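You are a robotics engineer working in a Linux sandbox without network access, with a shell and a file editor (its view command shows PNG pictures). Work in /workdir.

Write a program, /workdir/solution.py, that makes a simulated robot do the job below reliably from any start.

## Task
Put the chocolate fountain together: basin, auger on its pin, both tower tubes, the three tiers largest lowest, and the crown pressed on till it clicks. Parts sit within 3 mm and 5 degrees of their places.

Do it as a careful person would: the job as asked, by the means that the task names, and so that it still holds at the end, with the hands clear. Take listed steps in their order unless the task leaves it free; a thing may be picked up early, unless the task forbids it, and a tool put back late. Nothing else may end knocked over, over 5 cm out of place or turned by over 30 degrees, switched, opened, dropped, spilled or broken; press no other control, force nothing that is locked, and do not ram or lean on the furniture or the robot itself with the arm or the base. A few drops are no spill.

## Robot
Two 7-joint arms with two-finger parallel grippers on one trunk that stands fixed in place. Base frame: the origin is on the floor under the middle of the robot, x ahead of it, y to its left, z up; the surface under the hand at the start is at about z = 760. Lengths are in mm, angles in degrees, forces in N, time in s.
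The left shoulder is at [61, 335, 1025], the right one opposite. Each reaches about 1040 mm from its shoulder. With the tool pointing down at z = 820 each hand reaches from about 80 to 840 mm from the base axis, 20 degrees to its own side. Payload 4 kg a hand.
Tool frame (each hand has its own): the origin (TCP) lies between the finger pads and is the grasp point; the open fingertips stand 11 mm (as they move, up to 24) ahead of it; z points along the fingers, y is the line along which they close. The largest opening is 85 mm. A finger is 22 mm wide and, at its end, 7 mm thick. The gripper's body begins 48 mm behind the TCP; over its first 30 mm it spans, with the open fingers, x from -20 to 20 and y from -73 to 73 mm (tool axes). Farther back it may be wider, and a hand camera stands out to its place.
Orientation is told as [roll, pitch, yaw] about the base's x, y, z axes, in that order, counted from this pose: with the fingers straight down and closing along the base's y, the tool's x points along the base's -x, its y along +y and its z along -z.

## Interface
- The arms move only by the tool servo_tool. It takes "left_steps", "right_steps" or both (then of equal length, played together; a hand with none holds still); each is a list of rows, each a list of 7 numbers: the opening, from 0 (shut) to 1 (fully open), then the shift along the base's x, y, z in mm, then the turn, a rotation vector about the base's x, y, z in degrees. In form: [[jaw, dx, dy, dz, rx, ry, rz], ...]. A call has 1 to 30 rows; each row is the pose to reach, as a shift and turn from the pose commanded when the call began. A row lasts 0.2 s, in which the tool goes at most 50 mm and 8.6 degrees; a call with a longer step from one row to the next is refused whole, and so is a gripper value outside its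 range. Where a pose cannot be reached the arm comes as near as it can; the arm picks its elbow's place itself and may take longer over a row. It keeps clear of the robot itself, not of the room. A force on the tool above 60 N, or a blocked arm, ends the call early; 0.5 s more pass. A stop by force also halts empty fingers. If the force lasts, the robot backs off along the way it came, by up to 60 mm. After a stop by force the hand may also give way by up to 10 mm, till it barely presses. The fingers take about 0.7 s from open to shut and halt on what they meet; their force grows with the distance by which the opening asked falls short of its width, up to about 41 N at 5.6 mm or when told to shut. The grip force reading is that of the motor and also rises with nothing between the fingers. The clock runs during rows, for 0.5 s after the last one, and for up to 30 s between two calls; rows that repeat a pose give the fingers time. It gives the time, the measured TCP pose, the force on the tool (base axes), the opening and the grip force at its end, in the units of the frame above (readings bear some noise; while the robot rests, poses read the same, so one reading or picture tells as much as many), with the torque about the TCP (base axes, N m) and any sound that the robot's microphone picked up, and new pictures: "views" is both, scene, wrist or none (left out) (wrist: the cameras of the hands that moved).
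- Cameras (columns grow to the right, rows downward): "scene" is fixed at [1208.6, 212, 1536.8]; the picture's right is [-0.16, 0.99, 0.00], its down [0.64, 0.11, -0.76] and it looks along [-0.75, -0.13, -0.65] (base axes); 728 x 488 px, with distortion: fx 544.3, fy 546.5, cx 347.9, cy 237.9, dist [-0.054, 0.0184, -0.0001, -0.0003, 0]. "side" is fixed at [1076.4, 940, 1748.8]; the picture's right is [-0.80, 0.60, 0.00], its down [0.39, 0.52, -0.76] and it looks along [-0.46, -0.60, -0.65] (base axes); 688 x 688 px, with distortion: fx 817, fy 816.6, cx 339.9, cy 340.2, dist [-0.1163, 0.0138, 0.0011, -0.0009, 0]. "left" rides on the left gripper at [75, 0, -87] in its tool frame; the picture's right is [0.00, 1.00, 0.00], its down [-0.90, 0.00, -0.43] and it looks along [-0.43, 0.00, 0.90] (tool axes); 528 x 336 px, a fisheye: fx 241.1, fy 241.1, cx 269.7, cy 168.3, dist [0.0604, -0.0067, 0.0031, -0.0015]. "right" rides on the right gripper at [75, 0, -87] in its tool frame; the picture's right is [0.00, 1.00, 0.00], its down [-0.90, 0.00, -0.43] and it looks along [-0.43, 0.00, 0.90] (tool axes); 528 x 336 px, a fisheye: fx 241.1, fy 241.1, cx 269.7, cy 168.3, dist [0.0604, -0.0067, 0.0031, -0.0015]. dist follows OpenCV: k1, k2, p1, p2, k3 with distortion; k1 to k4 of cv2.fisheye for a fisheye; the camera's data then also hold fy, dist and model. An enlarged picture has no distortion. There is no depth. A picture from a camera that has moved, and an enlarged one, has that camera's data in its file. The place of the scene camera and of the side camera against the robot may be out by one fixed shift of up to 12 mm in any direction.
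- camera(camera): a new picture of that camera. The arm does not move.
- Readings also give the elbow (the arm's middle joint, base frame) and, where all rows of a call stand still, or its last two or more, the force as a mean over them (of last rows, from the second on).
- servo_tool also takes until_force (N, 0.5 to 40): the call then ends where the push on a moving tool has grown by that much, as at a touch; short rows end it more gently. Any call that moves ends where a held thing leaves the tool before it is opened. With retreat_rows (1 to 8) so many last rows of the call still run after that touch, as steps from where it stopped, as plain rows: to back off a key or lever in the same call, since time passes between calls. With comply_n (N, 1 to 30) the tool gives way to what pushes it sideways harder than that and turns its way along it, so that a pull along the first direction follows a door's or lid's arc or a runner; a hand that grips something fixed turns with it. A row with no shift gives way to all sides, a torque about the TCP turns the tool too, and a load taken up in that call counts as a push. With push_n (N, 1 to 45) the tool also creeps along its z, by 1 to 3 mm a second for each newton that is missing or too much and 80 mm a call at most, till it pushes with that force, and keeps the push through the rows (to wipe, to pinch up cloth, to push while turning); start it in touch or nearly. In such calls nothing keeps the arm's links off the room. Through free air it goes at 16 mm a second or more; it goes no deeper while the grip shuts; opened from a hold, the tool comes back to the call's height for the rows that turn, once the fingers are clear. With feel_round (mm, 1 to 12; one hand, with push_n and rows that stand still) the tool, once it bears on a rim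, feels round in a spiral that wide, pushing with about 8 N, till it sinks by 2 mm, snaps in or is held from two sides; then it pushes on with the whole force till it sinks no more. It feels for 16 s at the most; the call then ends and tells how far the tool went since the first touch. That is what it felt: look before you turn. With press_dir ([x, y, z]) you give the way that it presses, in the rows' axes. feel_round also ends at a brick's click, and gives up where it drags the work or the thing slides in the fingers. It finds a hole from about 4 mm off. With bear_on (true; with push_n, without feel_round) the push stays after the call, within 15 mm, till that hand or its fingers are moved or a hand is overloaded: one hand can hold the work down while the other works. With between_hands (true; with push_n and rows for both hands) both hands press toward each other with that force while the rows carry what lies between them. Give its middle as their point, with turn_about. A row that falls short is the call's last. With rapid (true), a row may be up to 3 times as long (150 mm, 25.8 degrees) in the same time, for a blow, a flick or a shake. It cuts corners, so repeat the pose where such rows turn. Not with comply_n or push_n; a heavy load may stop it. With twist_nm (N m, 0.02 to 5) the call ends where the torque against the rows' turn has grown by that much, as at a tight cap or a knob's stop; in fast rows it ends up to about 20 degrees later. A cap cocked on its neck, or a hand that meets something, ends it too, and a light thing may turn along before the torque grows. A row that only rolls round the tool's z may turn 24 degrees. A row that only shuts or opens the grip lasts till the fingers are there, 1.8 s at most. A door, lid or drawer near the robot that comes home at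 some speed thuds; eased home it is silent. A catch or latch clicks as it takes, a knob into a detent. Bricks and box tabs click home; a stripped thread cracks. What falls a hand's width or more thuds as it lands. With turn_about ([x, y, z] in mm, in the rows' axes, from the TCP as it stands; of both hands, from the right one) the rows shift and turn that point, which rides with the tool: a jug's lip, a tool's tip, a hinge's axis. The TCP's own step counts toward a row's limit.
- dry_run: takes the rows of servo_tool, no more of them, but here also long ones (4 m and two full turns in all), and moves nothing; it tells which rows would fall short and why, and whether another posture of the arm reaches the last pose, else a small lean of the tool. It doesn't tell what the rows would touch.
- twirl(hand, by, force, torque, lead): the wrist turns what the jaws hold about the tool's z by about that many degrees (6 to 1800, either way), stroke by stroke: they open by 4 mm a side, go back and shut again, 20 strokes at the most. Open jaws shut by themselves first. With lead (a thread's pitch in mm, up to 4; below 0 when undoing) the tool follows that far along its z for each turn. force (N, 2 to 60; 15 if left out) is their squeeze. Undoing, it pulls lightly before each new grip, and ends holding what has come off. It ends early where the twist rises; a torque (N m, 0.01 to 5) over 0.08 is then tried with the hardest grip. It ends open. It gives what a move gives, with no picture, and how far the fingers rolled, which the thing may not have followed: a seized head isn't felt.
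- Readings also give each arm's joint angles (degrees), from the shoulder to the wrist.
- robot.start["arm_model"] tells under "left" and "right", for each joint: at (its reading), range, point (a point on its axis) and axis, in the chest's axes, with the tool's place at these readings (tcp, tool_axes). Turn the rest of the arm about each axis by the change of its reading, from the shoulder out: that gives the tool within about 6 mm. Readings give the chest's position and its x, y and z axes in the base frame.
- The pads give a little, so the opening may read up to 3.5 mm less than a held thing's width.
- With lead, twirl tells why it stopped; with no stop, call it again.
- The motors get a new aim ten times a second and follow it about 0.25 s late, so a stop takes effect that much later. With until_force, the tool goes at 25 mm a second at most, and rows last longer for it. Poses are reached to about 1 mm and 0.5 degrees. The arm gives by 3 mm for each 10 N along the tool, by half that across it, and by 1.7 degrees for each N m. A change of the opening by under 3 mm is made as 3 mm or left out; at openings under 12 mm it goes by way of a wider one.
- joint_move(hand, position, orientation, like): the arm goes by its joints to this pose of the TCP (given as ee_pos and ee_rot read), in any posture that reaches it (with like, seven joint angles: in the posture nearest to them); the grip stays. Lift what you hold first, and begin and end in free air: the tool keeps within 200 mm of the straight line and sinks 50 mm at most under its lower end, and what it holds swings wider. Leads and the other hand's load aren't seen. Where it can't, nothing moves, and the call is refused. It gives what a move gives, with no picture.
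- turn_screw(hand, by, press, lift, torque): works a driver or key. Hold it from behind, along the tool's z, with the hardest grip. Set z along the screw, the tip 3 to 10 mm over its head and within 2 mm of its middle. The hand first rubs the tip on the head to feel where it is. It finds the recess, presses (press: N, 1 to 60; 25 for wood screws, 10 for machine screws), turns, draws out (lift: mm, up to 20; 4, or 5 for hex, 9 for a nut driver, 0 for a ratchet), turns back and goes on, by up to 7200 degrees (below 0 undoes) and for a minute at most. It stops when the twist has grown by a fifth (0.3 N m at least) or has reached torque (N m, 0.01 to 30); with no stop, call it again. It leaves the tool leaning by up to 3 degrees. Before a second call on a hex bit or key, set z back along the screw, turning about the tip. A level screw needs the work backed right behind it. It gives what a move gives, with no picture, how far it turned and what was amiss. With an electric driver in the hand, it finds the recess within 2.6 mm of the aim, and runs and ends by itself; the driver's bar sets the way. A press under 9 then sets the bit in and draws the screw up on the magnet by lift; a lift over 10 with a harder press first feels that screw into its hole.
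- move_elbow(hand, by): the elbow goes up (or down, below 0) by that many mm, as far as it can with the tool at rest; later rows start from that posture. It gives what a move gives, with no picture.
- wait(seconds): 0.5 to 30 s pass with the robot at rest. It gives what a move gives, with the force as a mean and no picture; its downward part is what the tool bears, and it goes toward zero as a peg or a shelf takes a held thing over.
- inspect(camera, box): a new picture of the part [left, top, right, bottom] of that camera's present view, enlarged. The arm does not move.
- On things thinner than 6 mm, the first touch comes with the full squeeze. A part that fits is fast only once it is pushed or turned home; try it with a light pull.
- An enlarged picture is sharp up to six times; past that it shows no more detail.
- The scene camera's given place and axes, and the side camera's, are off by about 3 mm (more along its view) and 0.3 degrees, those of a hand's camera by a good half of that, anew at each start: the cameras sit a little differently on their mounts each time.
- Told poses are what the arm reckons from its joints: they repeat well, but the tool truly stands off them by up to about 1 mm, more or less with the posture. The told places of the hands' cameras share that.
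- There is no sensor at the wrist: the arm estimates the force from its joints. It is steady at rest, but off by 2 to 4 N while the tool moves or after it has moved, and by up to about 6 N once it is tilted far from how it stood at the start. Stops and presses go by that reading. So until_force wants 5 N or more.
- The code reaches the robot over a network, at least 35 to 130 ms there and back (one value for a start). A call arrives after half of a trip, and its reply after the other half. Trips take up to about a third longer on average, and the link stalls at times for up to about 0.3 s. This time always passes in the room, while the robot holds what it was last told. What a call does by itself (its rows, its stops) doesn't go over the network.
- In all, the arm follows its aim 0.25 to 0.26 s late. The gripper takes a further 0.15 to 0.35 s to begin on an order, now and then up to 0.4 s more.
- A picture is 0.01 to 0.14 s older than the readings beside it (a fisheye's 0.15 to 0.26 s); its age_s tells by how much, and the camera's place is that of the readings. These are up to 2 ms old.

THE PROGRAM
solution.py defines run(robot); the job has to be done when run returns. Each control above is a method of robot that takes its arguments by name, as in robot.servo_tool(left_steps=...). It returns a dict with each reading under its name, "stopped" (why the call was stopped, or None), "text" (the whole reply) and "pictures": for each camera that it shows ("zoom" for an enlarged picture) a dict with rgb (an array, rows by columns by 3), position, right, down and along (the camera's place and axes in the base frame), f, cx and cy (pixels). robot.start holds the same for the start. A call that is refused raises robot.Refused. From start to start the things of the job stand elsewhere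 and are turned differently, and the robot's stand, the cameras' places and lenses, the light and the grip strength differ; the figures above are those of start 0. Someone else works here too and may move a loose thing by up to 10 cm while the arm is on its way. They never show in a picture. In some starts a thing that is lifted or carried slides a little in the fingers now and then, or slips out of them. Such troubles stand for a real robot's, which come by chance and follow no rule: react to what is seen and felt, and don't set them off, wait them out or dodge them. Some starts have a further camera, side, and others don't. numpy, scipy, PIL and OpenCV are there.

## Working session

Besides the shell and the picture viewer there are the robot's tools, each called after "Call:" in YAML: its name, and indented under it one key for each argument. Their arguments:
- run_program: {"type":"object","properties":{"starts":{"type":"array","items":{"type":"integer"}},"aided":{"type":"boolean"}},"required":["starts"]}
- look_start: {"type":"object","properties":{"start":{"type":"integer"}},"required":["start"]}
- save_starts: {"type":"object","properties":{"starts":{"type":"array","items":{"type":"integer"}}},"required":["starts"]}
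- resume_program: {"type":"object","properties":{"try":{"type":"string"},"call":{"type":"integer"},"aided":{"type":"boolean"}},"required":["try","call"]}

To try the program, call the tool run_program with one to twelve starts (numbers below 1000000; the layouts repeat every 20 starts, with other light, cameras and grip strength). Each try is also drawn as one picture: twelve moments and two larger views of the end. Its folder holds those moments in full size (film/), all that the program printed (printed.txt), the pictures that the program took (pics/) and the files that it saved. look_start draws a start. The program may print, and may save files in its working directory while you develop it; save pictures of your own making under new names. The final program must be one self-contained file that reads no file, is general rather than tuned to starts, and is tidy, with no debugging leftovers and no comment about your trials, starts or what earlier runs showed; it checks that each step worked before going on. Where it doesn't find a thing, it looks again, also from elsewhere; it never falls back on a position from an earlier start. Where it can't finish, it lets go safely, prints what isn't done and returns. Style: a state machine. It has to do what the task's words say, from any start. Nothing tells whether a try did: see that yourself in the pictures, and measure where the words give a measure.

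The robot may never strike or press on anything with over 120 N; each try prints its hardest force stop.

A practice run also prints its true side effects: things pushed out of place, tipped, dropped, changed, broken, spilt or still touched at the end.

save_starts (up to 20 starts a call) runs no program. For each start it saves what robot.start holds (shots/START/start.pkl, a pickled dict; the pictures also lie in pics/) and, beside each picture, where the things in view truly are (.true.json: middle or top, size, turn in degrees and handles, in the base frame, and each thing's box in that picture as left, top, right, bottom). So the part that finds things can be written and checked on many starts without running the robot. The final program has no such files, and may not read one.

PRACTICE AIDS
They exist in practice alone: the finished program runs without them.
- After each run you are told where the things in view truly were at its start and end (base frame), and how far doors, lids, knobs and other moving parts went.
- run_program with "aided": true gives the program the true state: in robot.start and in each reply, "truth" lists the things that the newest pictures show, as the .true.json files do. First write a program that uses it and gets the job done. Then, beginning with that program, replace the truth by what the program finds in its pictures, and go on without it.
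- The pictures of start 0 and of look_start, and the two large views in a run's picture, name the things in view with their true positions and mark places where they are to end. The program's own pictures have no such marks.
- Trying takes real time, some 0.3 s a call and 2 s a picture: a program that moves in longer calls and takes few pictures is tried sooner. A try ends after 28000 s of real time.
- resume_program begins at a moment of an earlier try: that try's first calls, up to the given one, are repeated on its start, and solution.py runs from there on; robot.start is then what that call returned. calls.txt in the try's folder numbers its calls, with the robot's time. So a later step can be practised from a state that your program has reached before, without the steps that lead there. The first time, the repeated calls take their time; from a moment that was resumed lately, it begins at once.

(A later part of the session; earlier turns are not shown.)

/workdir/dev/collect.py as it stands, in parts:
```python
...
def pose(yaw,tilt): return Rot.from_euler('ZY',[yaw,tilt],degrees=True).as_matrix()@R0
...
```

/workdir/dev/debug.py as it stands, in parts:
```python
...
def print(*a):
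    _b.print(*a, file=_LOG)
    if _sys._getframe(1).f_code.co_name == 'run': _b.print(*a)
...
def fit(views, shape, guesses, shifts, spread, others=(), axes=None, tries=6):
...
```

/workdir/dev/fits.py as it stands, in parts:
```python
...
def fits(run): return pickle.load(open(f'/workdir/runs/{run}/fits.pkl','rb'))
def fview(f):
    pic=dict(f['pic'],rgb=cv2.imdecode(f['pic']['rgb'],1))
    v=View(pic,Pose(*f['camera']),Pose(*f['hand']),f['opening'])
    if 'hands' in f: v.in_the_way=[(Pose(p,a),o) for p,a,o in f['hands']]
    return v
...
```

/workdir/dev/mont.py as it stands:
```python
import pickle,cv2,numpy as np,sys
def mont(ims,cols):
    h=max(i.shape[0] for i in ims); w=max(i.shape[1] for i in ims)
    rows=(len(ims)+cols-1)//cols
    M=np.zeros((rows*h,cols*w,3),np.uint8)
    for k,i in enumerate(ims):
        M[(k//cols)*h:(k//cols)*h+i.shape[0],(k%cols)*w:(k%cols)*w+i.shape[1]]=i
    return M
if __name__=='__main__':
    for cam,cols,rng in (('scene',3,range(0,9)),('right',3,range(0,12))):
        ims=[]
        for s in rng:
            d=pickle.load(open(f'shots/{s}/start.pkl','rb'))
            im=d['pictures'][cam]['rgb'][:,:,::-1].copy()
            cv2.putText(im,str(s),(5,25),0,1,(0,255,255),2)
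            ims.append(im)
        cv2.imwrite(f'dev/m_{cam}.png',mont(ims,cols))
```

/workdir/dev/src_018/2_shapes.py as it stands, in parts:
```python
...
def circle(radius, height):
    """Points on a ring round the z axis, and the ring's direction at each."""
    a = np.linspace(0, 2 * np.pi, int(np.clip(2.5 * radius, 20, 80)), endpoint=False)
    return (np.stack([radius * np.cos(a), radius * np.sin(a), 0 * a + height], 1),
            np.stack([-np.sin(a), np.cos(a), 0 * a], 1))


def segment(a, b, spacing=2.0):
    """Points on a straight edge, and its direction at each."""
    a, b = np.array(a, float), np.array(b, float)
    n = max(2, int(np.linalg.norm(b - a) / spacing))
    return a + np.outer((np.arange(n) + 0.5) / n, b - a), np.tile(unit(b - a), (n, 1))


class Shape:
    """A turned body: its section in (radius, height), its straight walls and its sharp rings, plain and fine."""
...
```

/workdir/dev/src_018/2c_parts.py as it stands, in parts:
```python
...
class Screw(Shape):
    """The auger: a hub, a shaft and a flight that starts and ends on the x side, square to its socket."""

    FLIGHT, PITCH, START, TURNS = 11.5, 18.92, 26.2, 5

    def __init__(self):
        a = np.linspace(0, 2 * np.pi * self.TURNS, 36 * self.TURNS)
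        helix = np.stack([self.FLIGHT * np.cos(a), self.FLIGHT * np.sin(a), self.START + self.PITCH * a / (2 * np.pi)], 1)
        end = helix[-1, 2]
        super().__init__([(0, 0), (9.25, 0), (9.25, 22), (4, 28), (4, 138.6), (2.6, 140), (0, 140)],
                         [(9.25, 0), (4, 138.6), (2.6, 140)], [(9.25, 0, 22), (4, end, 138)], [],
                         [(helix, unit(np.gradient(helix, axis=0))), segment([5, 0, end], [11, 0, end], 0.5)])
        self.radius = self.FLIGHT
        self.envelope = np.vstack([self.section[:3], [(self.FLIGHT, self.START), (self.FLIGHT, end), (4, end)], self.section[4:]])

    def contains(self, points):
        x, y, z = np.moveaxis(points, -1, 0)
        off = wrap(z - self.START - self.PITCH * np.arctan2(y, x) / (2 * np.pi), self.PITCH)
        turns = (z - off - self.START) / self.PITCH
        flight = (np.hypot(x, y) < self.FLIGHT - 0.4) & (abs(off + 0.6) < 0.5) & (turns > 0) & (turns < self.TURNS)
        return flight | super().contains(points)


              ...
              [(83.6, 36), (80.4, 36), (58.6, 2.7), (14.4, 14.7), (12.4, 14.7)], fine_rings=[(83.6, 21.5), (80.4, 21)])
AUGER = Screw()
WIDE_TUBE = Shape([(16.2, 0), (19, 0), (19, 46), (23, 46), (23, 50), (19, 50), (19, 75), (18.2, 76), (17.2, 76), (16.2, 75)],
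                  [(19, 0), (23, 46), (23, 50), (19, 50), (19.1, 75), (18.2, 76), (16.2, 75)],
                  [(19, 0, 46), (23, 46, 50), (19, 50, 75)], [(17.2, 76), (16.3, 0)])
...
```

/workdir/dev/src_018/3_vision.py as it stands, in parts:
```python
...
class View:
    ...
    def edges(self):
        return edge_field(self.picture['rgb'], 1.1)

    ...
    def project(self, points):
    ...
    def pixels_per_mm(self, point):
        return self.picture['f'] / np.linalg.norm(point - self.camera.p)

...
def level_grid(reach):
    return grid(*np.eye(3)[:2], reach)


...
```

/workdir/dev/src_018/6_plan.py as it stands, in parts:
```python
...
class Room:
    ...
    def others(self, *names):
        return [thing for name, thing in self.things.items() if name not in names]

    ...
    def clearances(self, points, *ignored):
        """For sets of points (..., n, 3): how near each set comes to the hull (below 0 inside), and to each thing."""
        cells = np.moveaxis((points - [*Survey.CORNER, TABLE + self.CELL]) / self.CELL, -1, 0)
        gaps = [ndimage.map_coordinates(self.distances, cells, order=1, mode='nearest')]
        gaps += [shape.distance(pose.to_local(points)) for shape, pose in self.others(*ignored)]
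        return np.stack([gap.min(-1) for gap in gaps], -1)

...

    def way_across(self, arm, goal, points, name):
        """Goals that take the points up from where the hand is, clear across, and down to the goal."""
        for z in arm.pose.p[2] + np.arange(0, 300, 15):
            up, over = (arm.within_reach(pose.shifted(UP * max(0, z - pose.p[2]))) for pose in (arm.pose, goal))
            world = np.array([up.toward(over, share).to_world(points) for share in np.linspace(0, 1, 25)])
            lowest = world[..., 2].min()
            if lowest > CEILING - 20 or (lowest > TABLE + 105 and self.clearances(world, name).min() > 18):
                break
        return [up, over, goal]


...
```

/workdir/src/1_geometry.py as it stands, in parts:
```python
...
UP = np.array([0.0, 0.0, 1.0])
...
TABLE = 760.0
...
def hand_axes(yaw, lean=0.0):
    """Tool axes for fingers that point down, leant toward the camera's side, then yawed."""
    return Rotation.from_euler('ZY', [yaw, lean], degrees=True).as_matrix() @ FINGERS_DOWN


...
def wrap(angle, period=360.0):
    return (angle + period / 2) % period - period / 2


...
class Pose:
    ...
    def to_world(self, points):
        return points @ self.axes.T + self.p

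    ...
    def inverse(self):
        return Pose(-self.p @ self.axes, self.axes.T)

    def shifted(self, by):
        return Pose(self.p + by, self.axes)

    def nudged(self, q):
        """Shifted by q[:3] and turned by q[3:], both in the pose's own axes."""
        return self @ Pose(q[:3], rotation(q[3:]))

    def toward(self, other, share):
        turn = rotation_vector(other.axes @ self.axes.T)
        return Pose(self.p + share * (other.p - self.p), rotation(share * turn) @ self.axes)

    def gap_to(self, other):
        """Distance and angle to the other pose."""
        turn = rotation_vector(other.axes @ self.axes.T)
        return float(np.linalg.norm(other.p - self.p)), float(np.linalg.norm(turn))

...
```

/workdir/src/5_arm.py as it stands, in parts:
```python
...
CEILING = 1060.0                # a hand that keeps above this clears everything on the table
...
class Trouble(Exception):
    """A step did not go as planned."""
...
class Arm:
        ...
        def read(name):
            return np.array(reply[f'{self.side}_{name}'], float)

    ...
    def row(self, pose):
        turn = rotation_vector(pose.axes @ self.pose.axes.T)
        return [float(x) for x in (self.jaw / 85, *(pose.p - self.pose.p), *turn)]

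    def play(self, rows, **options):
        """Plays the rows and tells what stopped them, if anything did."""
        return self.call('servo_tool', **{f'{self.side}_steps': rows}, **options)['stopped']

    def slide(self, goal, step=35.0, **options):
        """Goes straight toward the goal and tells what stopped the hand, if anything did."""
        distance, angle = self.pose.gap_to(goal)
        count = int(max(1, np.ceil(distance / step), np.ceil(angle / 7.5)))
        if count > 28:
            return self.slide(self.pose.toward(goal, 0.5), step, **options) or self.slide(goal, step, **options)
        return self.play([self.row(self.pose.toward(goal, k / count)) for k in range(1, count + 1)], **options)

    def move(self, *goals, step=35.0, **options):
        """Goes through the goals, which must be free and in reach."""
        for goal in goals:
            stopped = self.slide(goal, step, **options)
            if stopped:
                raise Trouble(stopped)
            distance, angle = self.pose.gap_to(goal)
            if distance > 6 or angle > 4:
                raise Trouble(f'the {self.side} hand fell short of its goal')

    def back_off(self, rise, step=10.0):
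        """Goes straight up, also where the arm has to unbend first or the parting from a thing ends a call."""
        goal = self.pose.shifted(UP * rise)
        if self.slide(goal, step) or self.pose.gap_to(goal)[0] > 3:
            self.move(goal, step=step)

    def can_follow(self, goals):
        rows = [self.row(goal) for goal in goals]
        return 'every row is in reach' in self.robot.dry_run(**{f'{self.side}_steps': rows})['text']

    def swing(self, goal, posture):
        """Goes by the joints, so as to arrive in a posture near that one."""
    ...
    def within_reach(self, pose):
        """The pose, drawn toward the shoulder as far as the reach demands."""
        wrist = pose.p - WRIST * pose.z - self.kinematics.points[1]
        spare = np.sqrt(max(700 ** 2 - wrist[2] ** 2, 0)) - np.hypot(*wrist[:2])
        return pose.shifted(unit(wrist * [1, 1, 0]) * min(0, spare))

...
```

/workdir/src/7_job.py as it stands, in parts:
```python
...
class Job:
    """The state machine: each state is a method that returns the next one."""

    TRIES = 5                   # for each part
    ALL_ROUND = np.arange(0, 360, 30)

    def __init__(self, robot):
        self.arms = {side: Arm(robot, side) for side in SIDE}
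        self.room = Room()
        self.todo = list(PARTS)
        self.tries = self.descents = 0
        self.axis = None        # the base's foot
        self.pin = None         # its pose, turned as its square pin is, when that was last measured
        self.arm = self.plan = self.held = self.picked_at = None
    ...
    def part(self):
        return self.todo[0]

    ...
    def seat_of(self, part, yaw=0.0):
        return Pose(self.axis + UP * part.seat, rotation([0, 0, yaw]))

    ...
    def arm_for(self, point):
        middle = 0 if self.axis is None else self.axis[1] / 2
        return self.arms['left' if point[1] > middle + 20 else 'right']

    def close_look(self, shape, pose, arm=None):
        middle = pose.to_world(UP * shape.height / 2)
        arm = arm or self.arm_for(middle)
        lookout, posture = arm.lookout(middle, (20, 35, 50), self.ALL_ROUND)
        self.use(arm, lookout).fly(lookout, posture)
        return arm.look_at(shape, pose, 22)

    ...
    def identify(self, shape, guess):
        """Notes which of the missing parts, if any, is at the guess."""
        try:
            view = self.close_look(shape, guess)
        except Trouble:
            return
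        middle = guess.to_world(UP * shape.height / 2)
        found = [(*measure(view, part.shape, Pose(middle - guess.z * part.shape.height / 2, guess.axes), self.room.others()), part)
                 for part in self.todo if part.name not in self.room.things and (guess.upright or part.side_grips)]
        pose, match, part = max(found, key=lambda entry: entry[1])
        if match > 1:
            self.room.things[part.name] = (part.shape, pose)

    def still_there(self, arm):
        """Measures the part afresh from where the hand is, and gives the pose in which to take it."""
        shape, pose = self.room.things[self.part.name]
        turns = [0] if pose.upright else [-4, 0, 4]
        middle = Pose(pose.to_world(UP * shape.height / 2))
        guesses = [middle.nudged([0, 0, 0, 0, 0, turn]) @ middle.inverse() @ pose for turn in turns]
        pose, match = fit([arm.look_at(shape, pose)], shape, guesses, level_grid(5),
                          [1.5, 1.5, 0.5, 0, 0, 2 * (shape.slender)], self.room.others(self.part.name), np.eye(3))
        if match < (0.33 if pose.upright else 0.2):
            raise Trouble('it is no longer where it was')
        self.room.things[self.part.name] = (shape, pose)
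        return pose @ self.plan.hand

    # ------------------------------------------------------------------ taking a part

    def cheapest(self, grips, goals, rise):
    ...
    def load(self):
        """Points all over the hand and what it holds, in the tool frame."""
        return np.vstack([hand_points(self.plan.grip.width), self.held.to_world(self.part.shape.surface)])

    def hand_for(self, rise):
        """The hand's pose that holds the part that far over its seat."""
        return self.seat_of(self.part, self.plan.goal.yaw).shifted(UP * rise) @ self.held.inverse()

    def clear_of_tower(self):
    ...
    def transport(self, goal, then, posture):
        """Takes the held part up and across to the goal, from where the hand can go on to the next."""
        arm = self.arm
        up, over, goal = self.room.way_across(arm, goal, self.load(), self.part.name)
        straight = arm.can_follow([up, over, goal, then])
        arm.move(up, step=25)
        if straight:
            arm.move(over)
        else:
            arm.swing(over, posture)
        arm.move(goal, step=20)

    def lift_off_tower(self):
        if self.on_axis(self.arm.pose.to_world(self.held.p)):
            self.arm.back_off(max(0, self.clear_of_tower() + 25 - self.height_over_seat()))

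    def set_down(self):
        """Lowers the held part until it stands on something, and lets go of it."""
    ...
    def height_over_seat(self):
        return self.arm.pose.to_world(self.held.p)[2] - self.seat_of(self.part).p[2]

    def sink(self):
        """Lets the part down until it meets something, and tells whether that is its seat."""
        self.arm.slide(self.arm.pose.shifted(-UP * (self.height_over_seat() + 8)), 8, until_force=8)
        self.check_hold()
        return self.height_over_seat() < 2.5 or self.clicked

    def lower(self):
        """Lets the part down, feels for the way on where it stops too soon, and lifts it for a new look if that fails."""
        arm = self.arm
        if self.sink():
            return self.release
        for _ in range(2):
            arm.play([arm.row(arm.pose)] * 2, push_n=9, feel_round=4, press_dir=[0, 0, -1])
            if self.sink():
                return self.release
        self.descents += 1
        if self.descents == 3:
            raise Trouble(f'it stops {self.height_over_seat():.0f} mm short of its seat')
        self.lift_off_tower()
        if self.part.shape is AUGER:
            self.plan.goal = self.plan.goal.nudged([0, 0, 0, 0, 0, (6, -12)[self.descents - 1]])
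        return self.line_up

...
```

```bash
cd /workdir; for d in runs/0{0,1}*; do [ -f $d/log.txt ] && echo $d $(grep -E "(measure|still_there|check_grip|verify) auger" $d/log.txt | grep dyaw | head -7| sed 's/ *\(.\).*m=\([0-9.]*\).*dyaw=/\1\2:/' ); done; grep calibrate runs/019_start90/log.txt runs/012_start50/log.txt; cat dev/fits.py | head -50
```

```text
runs/012_start41 m0.63:0.2
runs/012_start42 m0.59:2.4 m0.60:2.3 s0.59:2.3 s0.58:2.1 s0.63:1.1 c0.59:1.6 c0.59:1.6
runs/012_start43 m0.62:1.1 s0.53:0.9 s0.61:0.9 s0.60:1.6 c0.61:1.8 c0.62:1.6 v0.68:2.0
runs/012_start44
runs/012_start45
runs/012_start46 m0.62:0.2 s0.56:0.8 s0.57:1.8 s0.61:1.3 c0.62:1.7 c0.62:1.7 v0.61:0.9
runs/012_start47 m0.62:0.8 s0.62:1.0 s0.62:1.4 s0.63:0.7 c0.45:0.0 c0.46:-0.2 v0.71:0.8
runs/012_start50 m0.61:0.1 s0.56:0.5 s0.61:1.2 s0.64:0.8 c0.63:-0.5 c0.63:-0.6 v0.65:0.6
runs/012_start51 m0.67:0.0 s0.42:-0.1 s0.61:1.0 s0.62:0.3 m0.66:-0.4 s0.41:-0.5 s0.60:0.7
runs/012_start54 m0.60:1.2 s0.57:1.3 s0.63:1.1 s0.62:1.1 c0.63:-0.1 c0.63:-0.1 v0.66:0.0
runs/012_start55 m0.62:0.6 s0.56:1.4 s0.57:2.5 s0.63:2.1 c0.62:1.0 c0.62:1.0 v0.69:1.4
runs/012_start56
runs/018_start61 m0.61:-0.6 s0.52:-0.2 s0.55:0.8 s0.61:0.1 c0.67:-0.2 c0.68:-0.0 v0.68:0.5
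runs/018_start64 m0.62:2.3 s0.62:1.5 s0.67:1.1 s0.61:0.4 c0.69:0.9 c0.69:0.9 v0.71:1.4
runs/018_start65 m0.62:2.3 s0.57:1.8 s0.59:1.5 s0.59:1.8 c0.64:1.5 c0.64:1.5 v0.68:1.0
runs/018_start67 m0.60:3.0 s0.58:2.8 s0.58:2.7 s0.61:2.2 c0.65:1.5 c0.65:1.5 v0.67:0.9
runs/018_start68 m0.68:-0.2 s0.60:0.2 s0.61:0.0 s0.64:-0.8 c0.63:-1.5 c0.63:-1.5 v0.72:-1.4
runs/018_start69 m0.59:0.2 s0.58:1.6 s0.59:2.6 s0.61:2.7 c0.66:2.6 c0.66:2.9 v0.66:1.6
runs/018_start71 m0.64:-0.8 s0.48:-0.1 s0.61:0.7 s0.61:0.2 c0.65:0.1 c0.66:0.4 v0.66:0.4
runs/018_start72 m0.62:0.0 s0.59:0.3 s0.56:1.3 s0.59:0.9 c0.63:0.6 c0.63:0.6 v0.63:1.6
runs/018_start74 m0.60:2.8 m0.63:0.7 s0.55:0.8 s0.61:0.7 s0.65:0.8 c0.66:-0.4 c0.66:-0.6
runs/018_start76 m0.62:-0.3 s0.56:0.3 s0.58:1.3 s0.63:0.7 c0.68:0.9 c0.69:1.4 v0.66:1.5
runs/019_start73 m0.64:1.0 s0.59:1.3 s0.59:2.0 s0.62:1.4 c0.63:-0.1 c0.62:0.1 v0.68:1.6
runs/019_start77 m0.65:-0.0 s0.59:0.2 s0.60:0.7 s0.64:-0.2 c0.66:-0.5 c0.66:-0.4 v0.74:0.7
runs/019_start78 m0.61:1.6 s0.61:1.8 s0.63:1.7 s0.62:0.9 c0.63:0.6 c0.64:0.4 v0.69:-0.5
runs/019_start79 m0.60:0.3 s0.62:1.1 s0.58:2.0 s0.62:1.5 c0.67:0.4 c0.67:0.4 v0.69:0.9
runs/019_start80 m0.62:0.3 s0.54:0.5 s0.62:0.5 s0.61:1.0 c0.66:0.8 c0.66:0.7 v0.67:2.0
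runs/019_start82 m0.61:3.5 s0.59:3.4 s0.59:3.6 s0.61:4.5 c0.66:4.3 c0.67:4.1 v0.63:3.3
runs/019_start83 m0.62:1.5 s0.56:1.4 s0.61:1.0 s0.59:1.2 c0.66:1.0 c0.67:0.9 v0.67:1.5
runs/019_start86 m0.53:2.9 m0.54:4.1 s0.54:3.8 s0.57:3.9 s0.58:5.0 c0.65:5.4 c0.65:5.5
runs/019_start90 m0.55:-0.2 m0.53:-26.0 s0.52:-25.9 s0.59:-25.8 s0.54:-25.5 c0.65:-27.7 c0.65:-27.8
runs/019_start91 m0.60:-0.5 s0.57:0.0 s0.62:-0.2 s0.65:-0.2 c0.68:-0.4 c0.67:-0.6 v0.64:0.8
runs/019_start90/log.txt:   calibrate left [505.04 -30.12 759.86] [ 74.64  -0.6  -87.35] -0.0
runs/019_start90/log.txt:   calibrate right [506.44 -29.12 758.39] [ 74.83   1.23 -86.47] 0.1
runs/012_start50/log.txt:   calibrate left [504.66 -29.64 760.79] [ 77.18   0.96 -87.3 ] -0.0
runs/012_start50/log.txt:   calibrate right [504.79 -29.74 759.73] [ 73.11   0.24 -87.01] 0.3
import sys; sys.path.insert(0,'/workdir/dev')
from load import *
NAME={'chocolate fountain base':BASE,**SH}
def fits(run): return pickle.load(open(f'/workdir/runs/{run}/fits.pkl','rb'))
def fview(f):
    pic=dict(f['pic'],rgb=cv2.imdecode(f['pic']['rgb'],1))
    v=View(pic,Pose(*f['camera']),Pose(*f['hand']),f['opening'])
    if 'hands' in f: v.in_the_way=[(Pose(p,a),o) for p,a,o in f['hands']]
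    return v
def fothers(f): return [(NAME[n],Pose(p,a)) for n,p,a in f['others']]
def fdraw(f,pose=None):
    v=fview(f); im=draw(v,NAME[f['name']],pose or Pose(*f['pose']),fothers(f))
    cv2.putText(im,f"{f['who']} {f['name']} {f['match']:.2f}",(4,18),0,0.6,(0,0,255),1)
    return im
if __name__=='__main__':
    F=fits(sys.argv[1]); sel=[f for f in F if sys.argv[2] in f['who'] and (len(sys.argv)<4 or sys.argv[3] in f['name'])]
    print(len(sel))
    ims=[cv2.resize(fdraw(f),(500,500),interpolation=cv2.INTER_AREA) for f in sel[:12]]
    while len(ims)%min(4,len(ims)): ims.append(ims[0]*0)
    n=min(4,len(ims))
    cv2.imwrite('/workdir/dev/e1.png',np.vstack([np.hstack(ims[i:i+n]) for i in range(0,len(ims),n)]))
```

```bash
cd /workdir/dev; cat load.py; python3 - <<'E'
from fits import *
ims=[]
for run in ('019_start90','019_start86'):
    F=[f for f in fits(run) if f['name']=='auger'][:7]
    for f in F[1:5]:
        im=cv2.imdecode(f['pic']['rgb'],1)[:,:,::-1]
        print(run,f['who'],im.shape,f['pic']['f'],fview(f).pixels_per_mm(f['pose'][0]))
        ims.append(cv2.resize(im,(480,480),interpolation=cv2.INTER_AREA))
cv2.imwrite('e1.png',np.vstack([np.hstack(ims[:4]),np.hstack(ims[4:])]))
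E
```

```text
import pickle,glob,sys,os,numpy as np,cv2
sys.path.insert(0,'/workdir/dev')
from mont import mont
for f in sorted(glob.glob('/workdir/src/*.py')): exec(compile(open(f).read(),f,'exec'),globals())
np.set_printoptions(precision=2,suppress=True,linewidth=160)
STARTS=(21,24,26,28,30,31,35,36)
def data(s): return pickle.load(open(f'/workdir/runs/009_start{s}/data.pkl','rb'))
def told(pic): return Pose(pic['position'],np.stack([pic['right'],pic['down'],pic['along']],1))
def handpose(pos,rot): return Pose(pos,Rotation.from_euler('xyz',rot,degrees=True).as_matrix()@FINGERS_DOWN)
def view_of(r,fix=None):
    H=handpose(r['pos'],r['rot']); C=told(r['pic'])
    if fix is not None: C=H@fix[r['hand']]@H.inverse()@C
    return View(r['pic'],C,H,r['w'])
def draw(view,shape,pose,others=(),im=None,scale=1):
    if im is None: im=cv2.resize(view.picture['rgb'][:,:,::-1].copy(),None,fx=scale,fy=scale,interpolation=cv2.INTER_CUBIC)
    P,_=visible_outline(view,shape,pose,others)
    for u in (view.project(pose.to_world(P))+.5)*scale-.5: cv2.circle(im,(int(u[0]*16),int(u[1]*16)),14,(0,200,0),-1,cv2.LINE_AA,4)
    return im
SH={'fountain basin':'BASIN','large fountain tier':'LARGE_TIER','medium fountain tier':'MEDIUM_TIER','small fountain tier':'SMALL_TIER','fountain crown':'CROWN','wide tower tube':'WIDE_TUBE','narrow tower tube':'NARROW_TUBE','auger':'AUGER'}
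SH={k:globals()[v] for k,v in SH.items() if v in globals()}
CAM=Pose([75,0,-87])
def calib(s):
    f=f'/workdir/dev/fix{s}.pkl'
    if os.path.exists(f): return {h:Pose(*v) for h,v in pickle.load(open(f,'rb')).items()}
    D=data(s); B=np.array(D['T']['chocolate fountain base']['centre']); B[2]=760; out={}
    for h in SIDE:
        views=[view_of(r) for r in D['calib'] if r['hand']==h]; pose=Pose(B)
        def place(q,v): return v.hand@CAM.nudged(q[:6]).inverse().inverse().inverse().inverse()@Pose([0,0,0]) if 0 else v.hand@CAM@CAM.nudged(q[:6]).inverse()@v.hand.inverse()@pose.shifted(q[6:9])
        q,m=align([(v,*visible_outline(v,BASE,pose)) for v in views],place,[2,2,2,.2,.2,.2,3,3,.3],(3,3,3,2,2,2)+FINE)
        out[h]=CAM.nudged(q[:6])@CAM.inverse(); print(s,h,q,m)
    pickle.dump({h:(v.p,v.axes) for h,v in out.items()},open(f,'wb')); return out
def true_pose(t):
    return Pose([*t['centre'][:2],t['foot_top_z'][0]],rotation([0,0,t['yaw']]))
019_start90 measure (528, 528, 3) 1550.4 3.77949283773277
019_start90 still_there (528, 528, 3) 1509.6 3.837744201423992
019_start90 still_there (528, 528, 3) 1543.4 4.939482431162834
019_start90 still_there (528, 528, 3) 1031.0 4.204893709683392
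019_start86 measure (528, 528, 3) 1550.4 3.779703240993701
019_start86 still_there (528, 528, 3) 1509.6 3.8297856367102456
019_start86 still_there (528, 528, 3) 1543.4 4.901990191455965
019_start86 still_there (528, 528, 3) 1040.3 4.218039209082684
```

View /workdir/dev/e1.png

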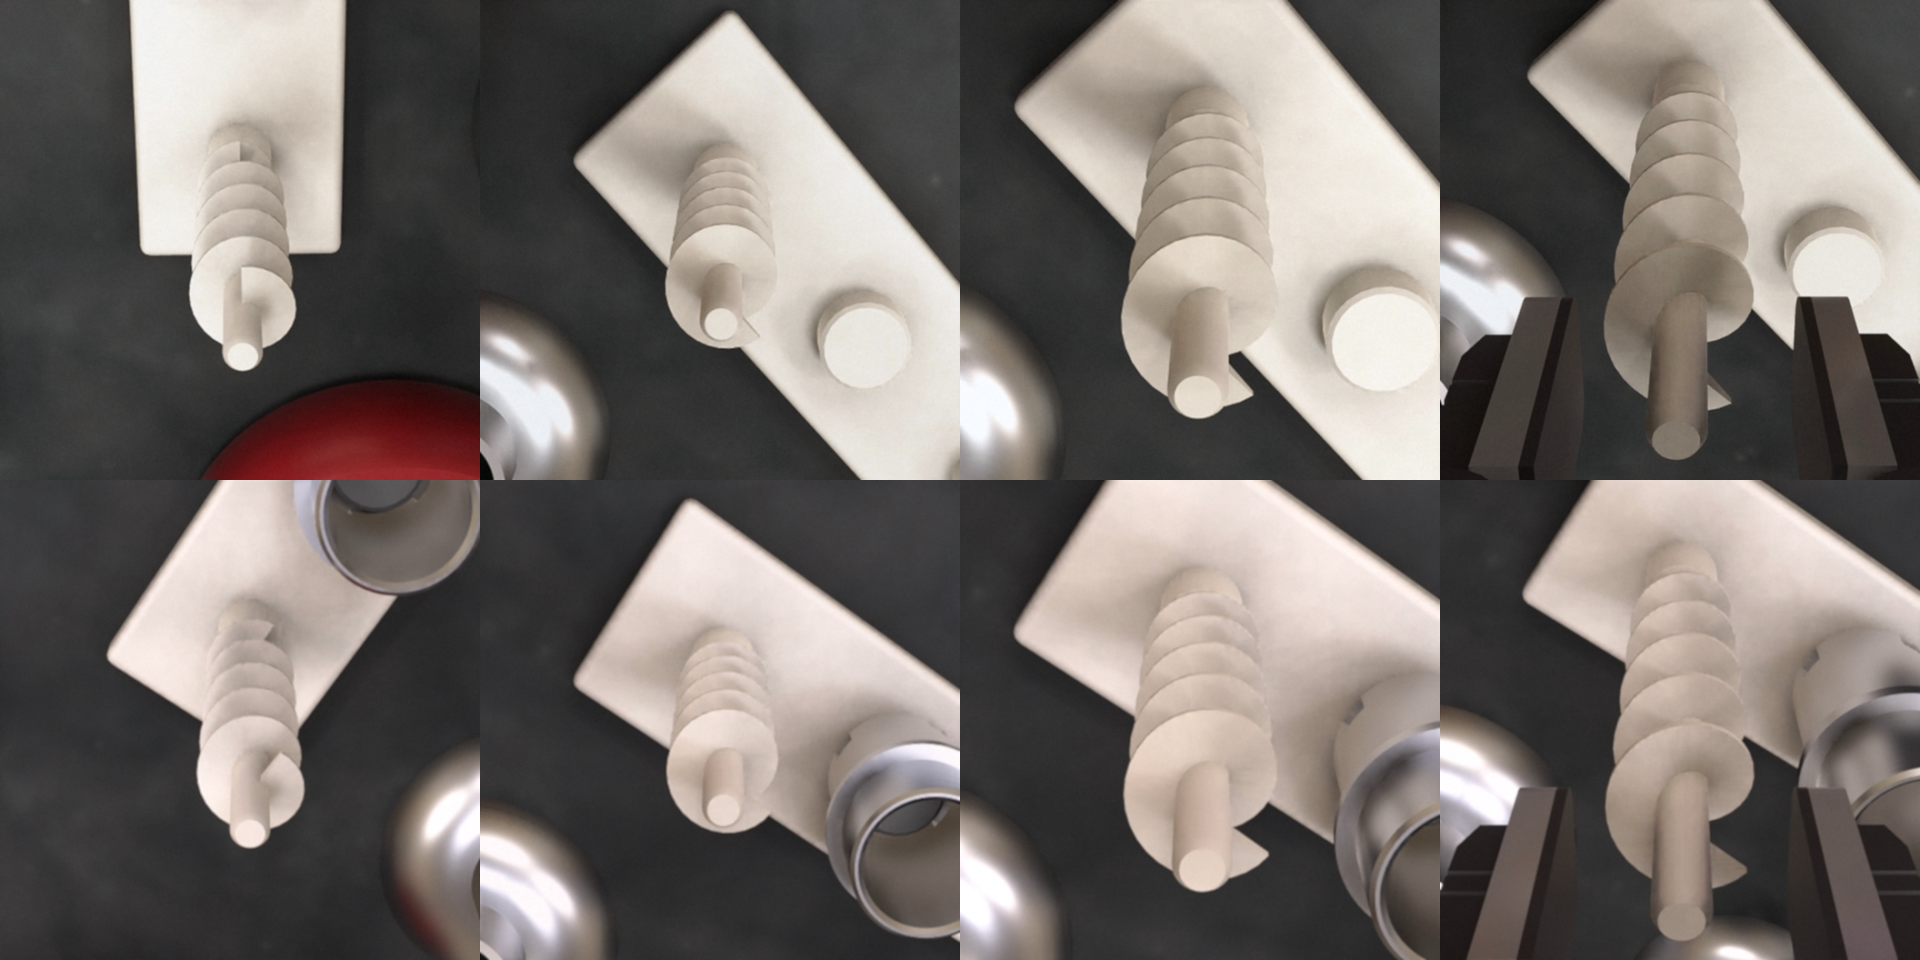

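```bash
cd /workdir/dev; python3 - <<'E'
from fits import *
ims=[]
for run in ('019_start82','019_start86','019_start77'):
    F=[f for f in fits(run) if f['name']=='auger']
    F=[f for f in F if f['who']!='check_grip'][-5:-1]+[f for f in F if f['who']=='check_grip'][:2]
    for f in F:
        v=fview(f); pose=Pose(*f['pose']); t=f['truth']
        tp=pose.nudged([0,0,0,0,0,t['yaw']-pose.yaw])
        c=v.project(pose.to_world(UP*124)); h=int(17*v.pixels_per_mm(pose.to_world(UP*124)))
        S=5
        im=cv2.resize(v.picture['rgb'][:,:,::-1].copy(),None,fx=S,fy=S,interpolation=cv2.INTER_CUBIC)
        for p,col in ((pose,(0,0,255)),(tp,(0,200,0))):
            P=np.vstack([segment([4,0,120.8],[11.5,0,120.8],1)[0], AUGER.edges[-2][0][-20:], circle(4,138.6)[0]])
            for u in (v.project(p.to_world(P))+.5)*S-.5: cv2.circle(im,(int(u[0]),int(u[1])),3,col,-1)
        im=cv2.getRectSubPix(im,(2*h*S,2*h*S),tuple(float(x) for x in c*S))
        ims.append(cv2.resize(im,(320,320),interpolation=cv2.INTER_AREA))
cv2.imwrite('e1.png',np.vstack([np.hstack(ims[i:i+6]) for i in (0,6,12)]))
E
```

```text
(no output)
```

View /workdir/dev/e1.png

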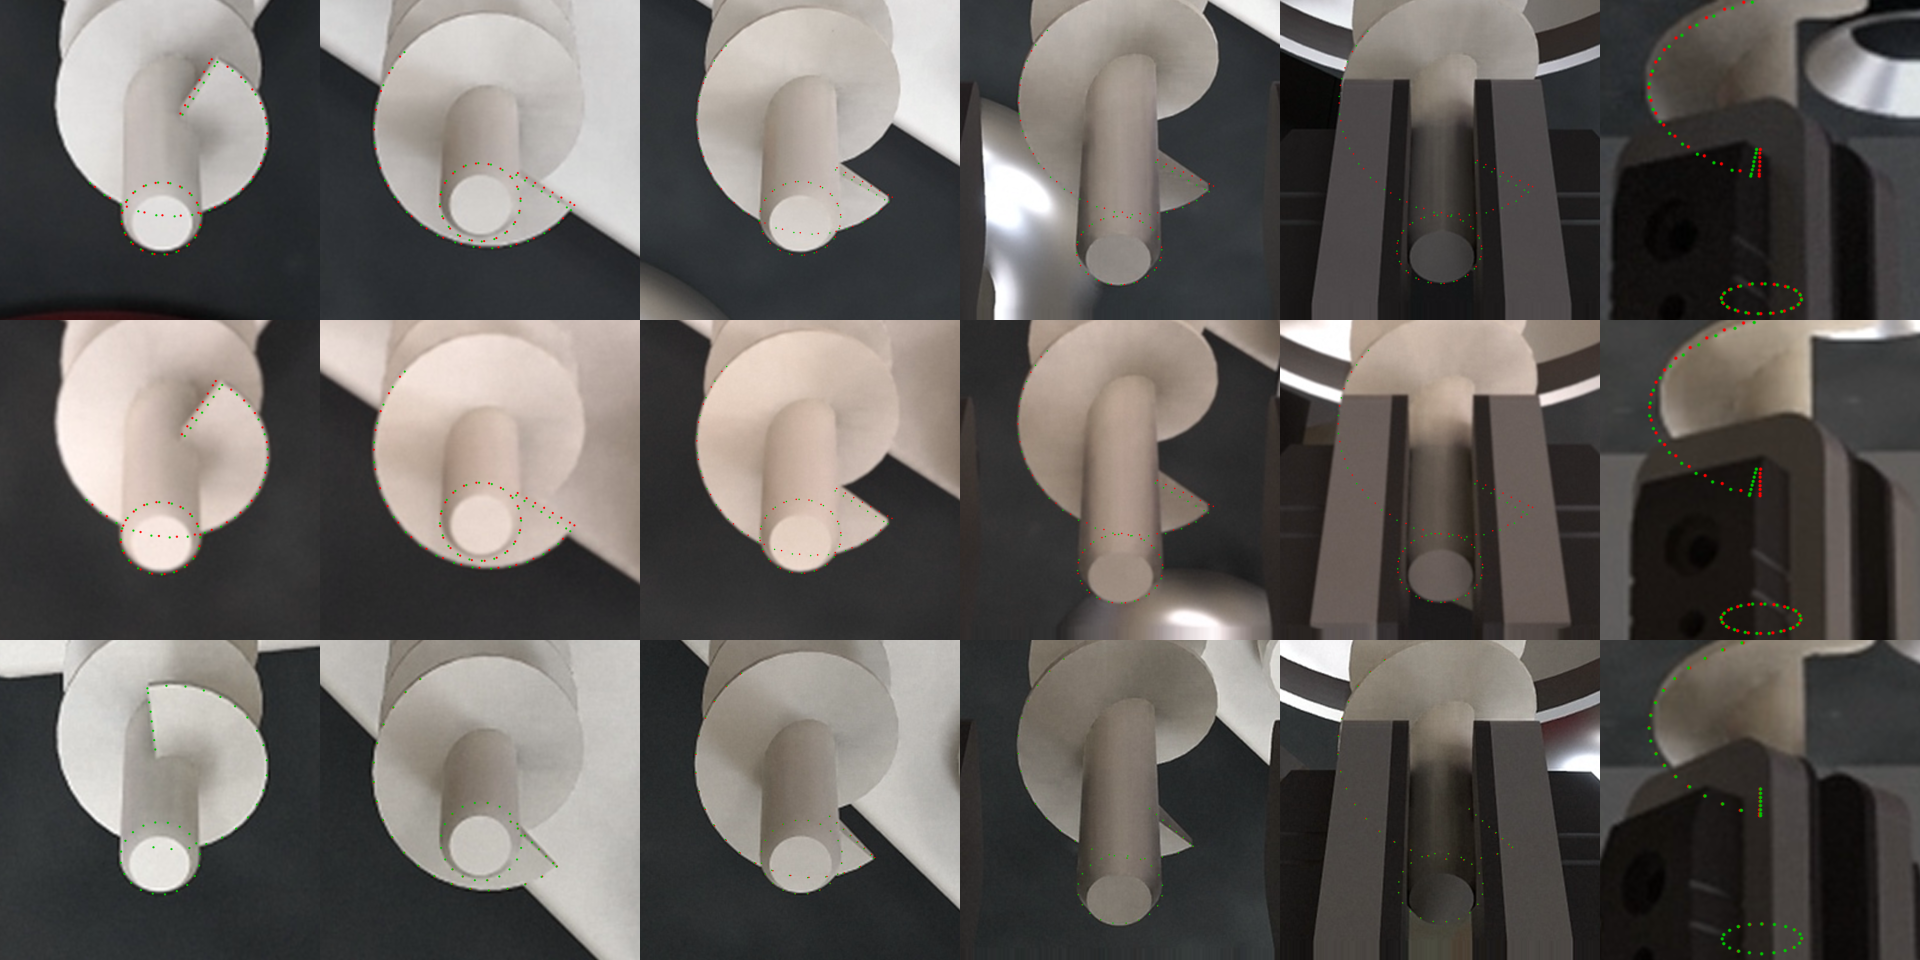

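```bash
cd /workdir/dev; python3 - <<'E'
from hullview import *
import glob
for run in ('019_start78','019_start90'):
    fs=sorted(glob.glob(f'../runs/{run}/survey*.pkl'),key=lambda f:int(f.split('survey')[-1][:-4])); print(fs)
    D=pickle.load(open(fs[-1],'rb'))
    for n in ('small fountain tier','auger'): print(D['truth'][n])
print(hand_axes(0,45))
E
cat hullview.py t18.py
```

```text
['../runs/019_start78/survey136.pkl', '../runs/019_start78/survey308.pkl', '../runs/019_start78/survey406.pkl', '../runs/019_start78/survey645.pkl', '../runs/019_start78/survey712.pkl', '../runs/019_start78/survey779.pkl', '../runs/019_start78/survey851.pkl']
{'name': 'small fountain tier', 'centre': [353.0, -133.0, 777.0], 'size': [70.0, 70.0, 35.0], 'yaw': 45.0, 'tilt': 180, 'foot_top_z': [760.0, 795.0]}
{'name': 'auger', 'centre': [355.0, 70.0, 896.0], 'size': [23.0, 23.0, 140.0], 'yaw': -91.0, 'tilt': 0, 'foot_top_z': [826.0, 966.0]}
['../runs/019_start90/survey127.pkl', '../runs/019_start90/survey222.pkl', '../runs/019_start90/survey415.pkl', '../runs/019_start90/survey503.pkl', '../runs/019_start90/survey587.pkl', '../runs/019_start90/survey677.pkl']
{'name': 'small fountain tier', 'centre': [436.0, -313.0, 777.0], 'size': [70.0, 70.0, 35.0], 'yaw': -93.0, 'tilt': 0, 'foot_top_z': [760.0, 795.0]}
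{'name': 'auger', 'centre': [555.0, -111.0, 771.0], 'size': [23.0, 23.0, 140.0], 'yaw': 115.0, 'tilt': 90, 'foot_top_z': [759.0, 783.0]}
[[-0.71  0.   -0.71]
 [ 0.    1.    0.  ]
 [ 0.71  0.   -0.71]]
from fits import *
def load_survey(path):
    D=pickle.load(open(path,'rb'))
    views=[View(p,Pose(*c),Pose(*h),o) for p,c,h,o in D['views']]
    return D,Survey(views)
def hull_picture(S,solid,cell=6,k=1.2):
    top=(solid*np.arange(1,solid.shape[2]+1)).max(2)*cell
    im=cv2.applyColorMap(np.uint8(np.clip(top*1.6,0,255)),cv2.COLORMAP_JET)*(top>0)[...,None]
    return cv2.resize(im,None,fx=cell*k,fy=cell*k,interpolation=cv2.INTER_NEAREST)
def ortho(S,z,k=1.2):
    xs=S.CORNER[0]+np.arange(int(780*k))/k; ys=S.CORNER[1]+np.arange(int(1524*k))/k
    P=np.dstack([*np.meshgrid(xs,ys,indexing='ij'),np.full((len(xs),len(ys)),z)])
    acc=0;W=0
    for v in S.views:
        w=cv2.resize(np.float32(v.shows(P[::8,::8])),P.shape[1::-1])/(1+((P[...,:2]-v.camera.p[:2])**2).sum(-1)/400**2)**8
        acc=acc+np.float32(sample(v.picture['rgb'],v.project(P)))*w[...,None]; W=W+w
    return np.uint8(acc/(W[...,None]+1e-9))[:,:,::-1]
if __name__=='__main__':
    D,S=load_survey(sys.argv[1]); solid=S.hull(6)
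    a=ortho(S,784); b=hull_picture(S,solid)[:a.shape[0],:a.shape[1]]
    b=np.roll(b,(-3,-3),(0,1))
    cv2.imwrite('e1.png',np.vstack([a,np.uint8(a*.5+b*.5)]))
from hullview import *
ims=[]
for run in sys.argv[1:]:
    D,S=load_survey(sorted(glob.glob(f'../runs/{run}/survey*.pkl'))[0])
    R=Room(); R.things={k:(NAME[n],Pose(p,a)) for k,(n,p,a) in D['things'].items()}
    R.take_hull(S)
    a=ortho(S,784,.66667); b=hull_picture(S,R.distances<0,k=.66667)[:a.shape[0],:a.shape[1]]; b=np.roll(b,(-2,-2),(0,1))
    ims.append(np.uint8(a*.6+b*.4)[60:,40:940])
cv2.imwrite('e1.png',np.vstack([np.hstack(ims[i:i+2]) for i in range(0,len(ims),2)]))
```

```bash
cd /workdir/dev; cat > t23.py <<'E'
from fits import *
END=Shape(AUGER.section,[],other_edges=[segment([4.6,0,120.8],[11.2,0,120.8],0.25)])
for p in sorted(glob.glob('../runs/01[289]*/fits.pkl')):
    run=p.split('/')[2]
    try: F=fits(run)
    except Exception: continue
    out=[]
    for f in F:
        if f['name']!='auger' or f['who'] not in('measure','verify','still_there') or not f['truth'] or f['truth']['tilt']>5: continue
        v=fview(f); pose=Pose(*f['pose']); t=f['truth']
        if np.linalg.norm(pose.to_world(UP*70)-t['centre'])>6: continue
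        e=v.camera.p-pose.p; off=wrap(np.degrees(np.arctan2(e[1],e[0]))-t['yaw'])
        if abs(off)>50: continue
        q,m=fit([v],END,[pose.nudged([0,0,0,0,0,a]) for a in range(-60,61,3)],np.zeros((1,3)),[.1,.1,0,0,0,3])
        out.append(f"{f['who'][0]} off{off:.0f} {wrap(pose.yaw-t['yaw']):.1f}->{wrap(q.yaw-t['yaw']):.1f}({m:.2f})")
    if out: print(run[-2:],' | '.join(out[:4]))
E
python3 t23.py
```

```text
42 m off32 2.4->2.1(0.79) | m off31 2.3->2.1(0.78)
43 m off20 1.1->1.0(0.93)
46 m off4 0.2->0.3(0.90)
47 m off30 0.8->0.6(0.87)
50 m off0 0.1->0.3(0.95)
51 m off-9 0.0->0.2(0.95) | s off28 1.0->2.1(0.83) | s off30 0.3->-0.5(0.89) | m off-9 -0.4->-0.2(0.91)
54 m off-5 1.2->1.2(0.94)
55 m off6 0.6->0.8(0.93)
61 m off-3 -0.6->-0.5(0.92)
64 m off30 2.3->2.2(0.83)
65 m off30 2.3->2.1(0.78)
67 m off30 3.0->3.0(0.83)
68 m off5 -0.2->0.0(0.95)
69 m off0 0.2->0.5(0.96)
71 m off-29 -0.8->-0.6(0.54) | v off-34 0.4->2.2(0.36)
72 m off5 0.0->0.1(0.95)
74 m off-35 2.8->3.1(0.24) | m off-5 0.7->0.7(0.93)
76 m off1 -0.3->-0.2(0.94)
73 m off7 1.0->1.1(0.95)
77 m off-7 -0.0->0.0(0.93) | v off29 0.7->1.6(0.85)
78 m off31 1.6->2.0(0.92)
79 m off2 0.3->0.9(0.92)
80 m off-5 0.3->0.3(0.93)
82 m off32 3.5->2.6(0.77)
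83 m off20 1.5->1.6(0.94)
86 m off33 2.9->3.2(0.78) | m off34 4.1->3.3(0.77)
90 m off0 -0.2->0.5(0.92) | m off0 -26.0->0.2(0.92)
91 m off-30 -0.5->-0.2(0.52) | v off-33 0.8->1.4(0.29)
```

```bash
cd /workdir; cat > dev/edit.py <<'E'
def sub(path, old, new, n=1):
    path = '/workdir/' + path
    s = open(path).read()
    assert s.count(old) == n, (path, old, s.count(old))
    open(path, 'w').write(s.replace(old, new))
G, SHP, P, V, S, A, PL, J = ('src/1_geometry.py', 'src/2_shapes.py', 'src/2c_parts.py', 'src/3_vision.py', 'src/4_survey.py',
                             'src/5_arm.py', 'src/6_plan.py', 'src/7_job.py')
E
cd dev; python3 - <<'E'
from edit import *
sub(P, '''    FLIGHT, PITCH, START, TURNS = 11.5, 18.92, 26.2, 5
''', '''    FLIGHT, PITCH, START, TURNS = 11.5, 18.92, 26.2, 5
    END = START + TURNS * PITCH
''')
sub(P, '''        end = helix[-1, 2]
''', '''        end = self.END
''')
sub(P, '''AUGER = Screw()
''', '''AUGER = Screw()
FLIGHT_END = Shape(AUGER.section, [], other_edges=[segment([4.6, 0, Screw.END], [11.2, 0, Screw.END], 0.25)])
''')
sub(J, '''    def close_look(self, shape, pose, arm=None):
        middle = pose.to_world(UP * shape.height / 2)
        arm = arm or self.arm_for(middle)
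        lookout, posture = arm.lookout(middle, (20, 35, 50), self.ALL_ROUND)
''', '''    def close_look(self, shape, pose, arm=None, yaws=range(0, 360, 30)):
        middle = pose.to_world(UP * shape.height / 2)
        arm = arm or self.arm_for(middle)
        lookout, posture = arm.lookout(middle, (20, 35, 50), yaws)
''')
sub(J, '''    ALL_ROUND = np.arange(0, 360, 30)
''', '')
sub(J, '''        if match > 1:
            self.room.things[part.name] = (part.shape, pose)
''', '''        if match > 1:
            self.room.things[part.name] = (part.shape, self.find_spin(pose) if part.shape is AUGER and pose.upright else pose)

    def find_spin(self, auger):
        """The standing auger's pose, turned as the end of its flight shows when seen from its own side."""
        for _ in range(2):
            try:
                view = self.close_look(AUGER, auger, yaws=auger.yaw + np.array([172, 180, 188]))
            except Trouble:
                break
            before, _ = fit([view], AUGER, [auger], level_grid(3), [1.5, 1.5, 0.5, 0, 0, 0], self.room.others())
            turned = [before.nudged([0, 0, 0, 0, 0, spin]) for spin in range(-60, 61, 3)]
            after, match = fit([view], FLIGHT_END, turned, level_grid(0), [0.1, 0.1, 0, 0, 0, 3])
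            auger = after if match > 0.5 else before
            if before.gap_to(auger)[1] < 12:
                break
        return auger
''')
sub(J, '''[1.5, 1.5, 0.5, 0, 0, 2 * (shape.slender)]''', '''[1.5, 1.5, 0.5, 0, 0, 2 * (not pose.upright)]''')
sub(J, '''        arm = self.arm
        if self.sink():
            return self.release
        for _ in range(2):
            arm.play([arm.row(arm.pose)] * 2, push_n=9, feel_round=4, press_dir=[0, 0, -1])
            if self.sink():
                return self.release
        self.descents += 1
        if self.descents == 3:
            raise Trouble(f'it stops {self.height_over_seat():.0f} mm short of its seat')
        self.lift_off_tower()
        if self.part.shape is AUGER:
            self.plan.goal = self.plan.goal.nudged([0, 0, 0, 0, 0, (6, -12)[self.descents - 1]])
        return self.line_up
''', '''        if self.sink() or self.feel_round() or (self.turn_onto_pin() if self.part.shape is AUGER else self.feel_round()):
            return self.release
        self.descents += 1
        if self.descents == 3:
            raise Trouble(f'it stops {self.height_over_seat():.0f} mm short of its seat')
        self.lift_off_tower()
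        return self.line_up
''')
sub(J, '''    def lower(self):
''', '''    def feel_round(self):
        self.arm.play([self.arm.row(self.arm.pose)] * 2, push_n=9, feel_round=4, press_dir=[0, 0, -1])
        return self.sink()

    def turn_onto_pin(self):
        """Tries the auger's socket on the square pin at one turn after another."""
        for turn in (7, -7, 14, -14, 21, -21, 28, -28, 35, -35, 42, -42):
            self.arm.back_off(4)
            self.arm.move(self.hand_for(self.height_over_seat(), turn))
            if self.sink():
                return True
        return False

    def lower(self):
''')
sub(J, '''    def hand_for(self, rise):
        """The hand's pose that holds the part that far over its seat."""
        return self.seat_of(self.part, self.plan.goal.yaw).shifted(UP * rise) @ self.held.inverse()
''', '''    def hand_for(self, rise, turn=0):
        """The hand's pose that holds the part that far over its seat."""
        return self.seat_of(self.part, self.plan.goal.yaw + turn).shifted(UP * rise) @ self.held.inverse()
''')
sub(J, '''        """Takes the held part up and across to the goal, from where the hand can go on to the next."""
        arm = self.arm
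        up, over, goal = self.room.way_across(arm, goal, self.load(), self.part.name)
        straight = arm.can_follow([up, over, goal, then])
        arm.move(up, step=25)
        if straight:
            arm.move(over)
        else:
            arm.swing(over, posture)
        arm.move(goal, step=20)
''', '''        """Takes the held part across to the goal, from where the hand can go on to the next."""
        arm, load, name = self.arm, self.load(), self.part.name
        way = self.room.way_across(arm, goal, load, name, self.where_to_climb(goal))
        if arm.can_follow([*way, goal, then]):
            arm.move(*way, step=30)
        else:
            up, *_, over = self.room.way_across(arm, goal, load, name, floor=CEILING - 60)
            arm.move(up, step=30)
            arm.swing(over, posture)
        arm.move(goal, step=20)

    def where_to_climb(self, goal):
        """The last share of the way to the goal at which the held part is over the bare table."""
        shape = self.part.shape
        start, end = ((hand @ self.held).to_world(UP * shape.height / 2) * [1, 1, 0] for hand in (self.arm.pose, goal))
        shares = np.linspace(0, 1, 21)
        patch = np.vstack([circle(radius, TABLE + level)[0] for radius in (5, shape.radius) for level in (10, 80)])
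        gaps = self.room.clearances((start + shares[:, None] * (end - start))[:, None] + patch, self.part.name)
        return max(shares[gaps.min(1) > 25], default=0.0)
''')
sub(PL, '''    def way_across(self, arm, goal, points, name):
        """Goals that take the points up from where the hand is, clear across, and down to the goal."""
        for z in arm.pose.p[2] + np.arange(0, 300, 15):
            up, over = (arm.within_reach(pose.shifted(UP * max(0, z - pose.p[2]))) for pose in (arm.pose, goal))
            world = np.array([up.toward(over, share).to_world(points) for share in np.linspace(0, 1, 25)])
            lowest = world[..., 2].min()
            if lowest > CEILING - 20 or (lowest > TABLE + 105 and self.clearances(world, name).min() > 18):
                break
        return [up, over, goal]
''', '''    def way_across(self, arm, goal, points, name, climb=0.0, floor=TABLE + 40):
        """Poses that take the points clear across to over the goal, climbing to its height at that share of the way.

        The way is as low as it can be, so that a fall does little harm.
        """
        def at(pose, z):
            return arm.within_reach(pose.shifted(UP * (z - pose.p[2])))

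        between = arm.pose.toward(goal, climb)
        for low in arm.pose.p[2] + np.arange(0, 400, 10):
            high = max(low, goal.p[2])
            way = [at(arm.pose, low), at(between, low), at(between, high), at(goal, high)]
            world = np.array([a.toward(b, share).to_world(points) for a, b in zip(way, way[1:]) for share in np.linspace(0, 1, 20)])
            lowest = world[..., 2].min()
            if lowest > CEILING - 20 or (lowest > floor and self.clearances(world, name).min() > 18):
                break
        return way
''')
sub(A, '''        for goal in goals:
            stopped = self.slide(goal, step, **options)
            if stopped:
''', '''        for goal in goals:
            stopped = max(self.pose.gap_to(goal)) > 0.5 and self.slide(goal, step, **options)
            if stopped:
''')
E
cd ..; sh dev/build.sh debug; grep -n "arm.move(pose, until_force" src/7_job.py
```

```text
1601 solution.py
163:            arm.move(pose, until_force=10)
```

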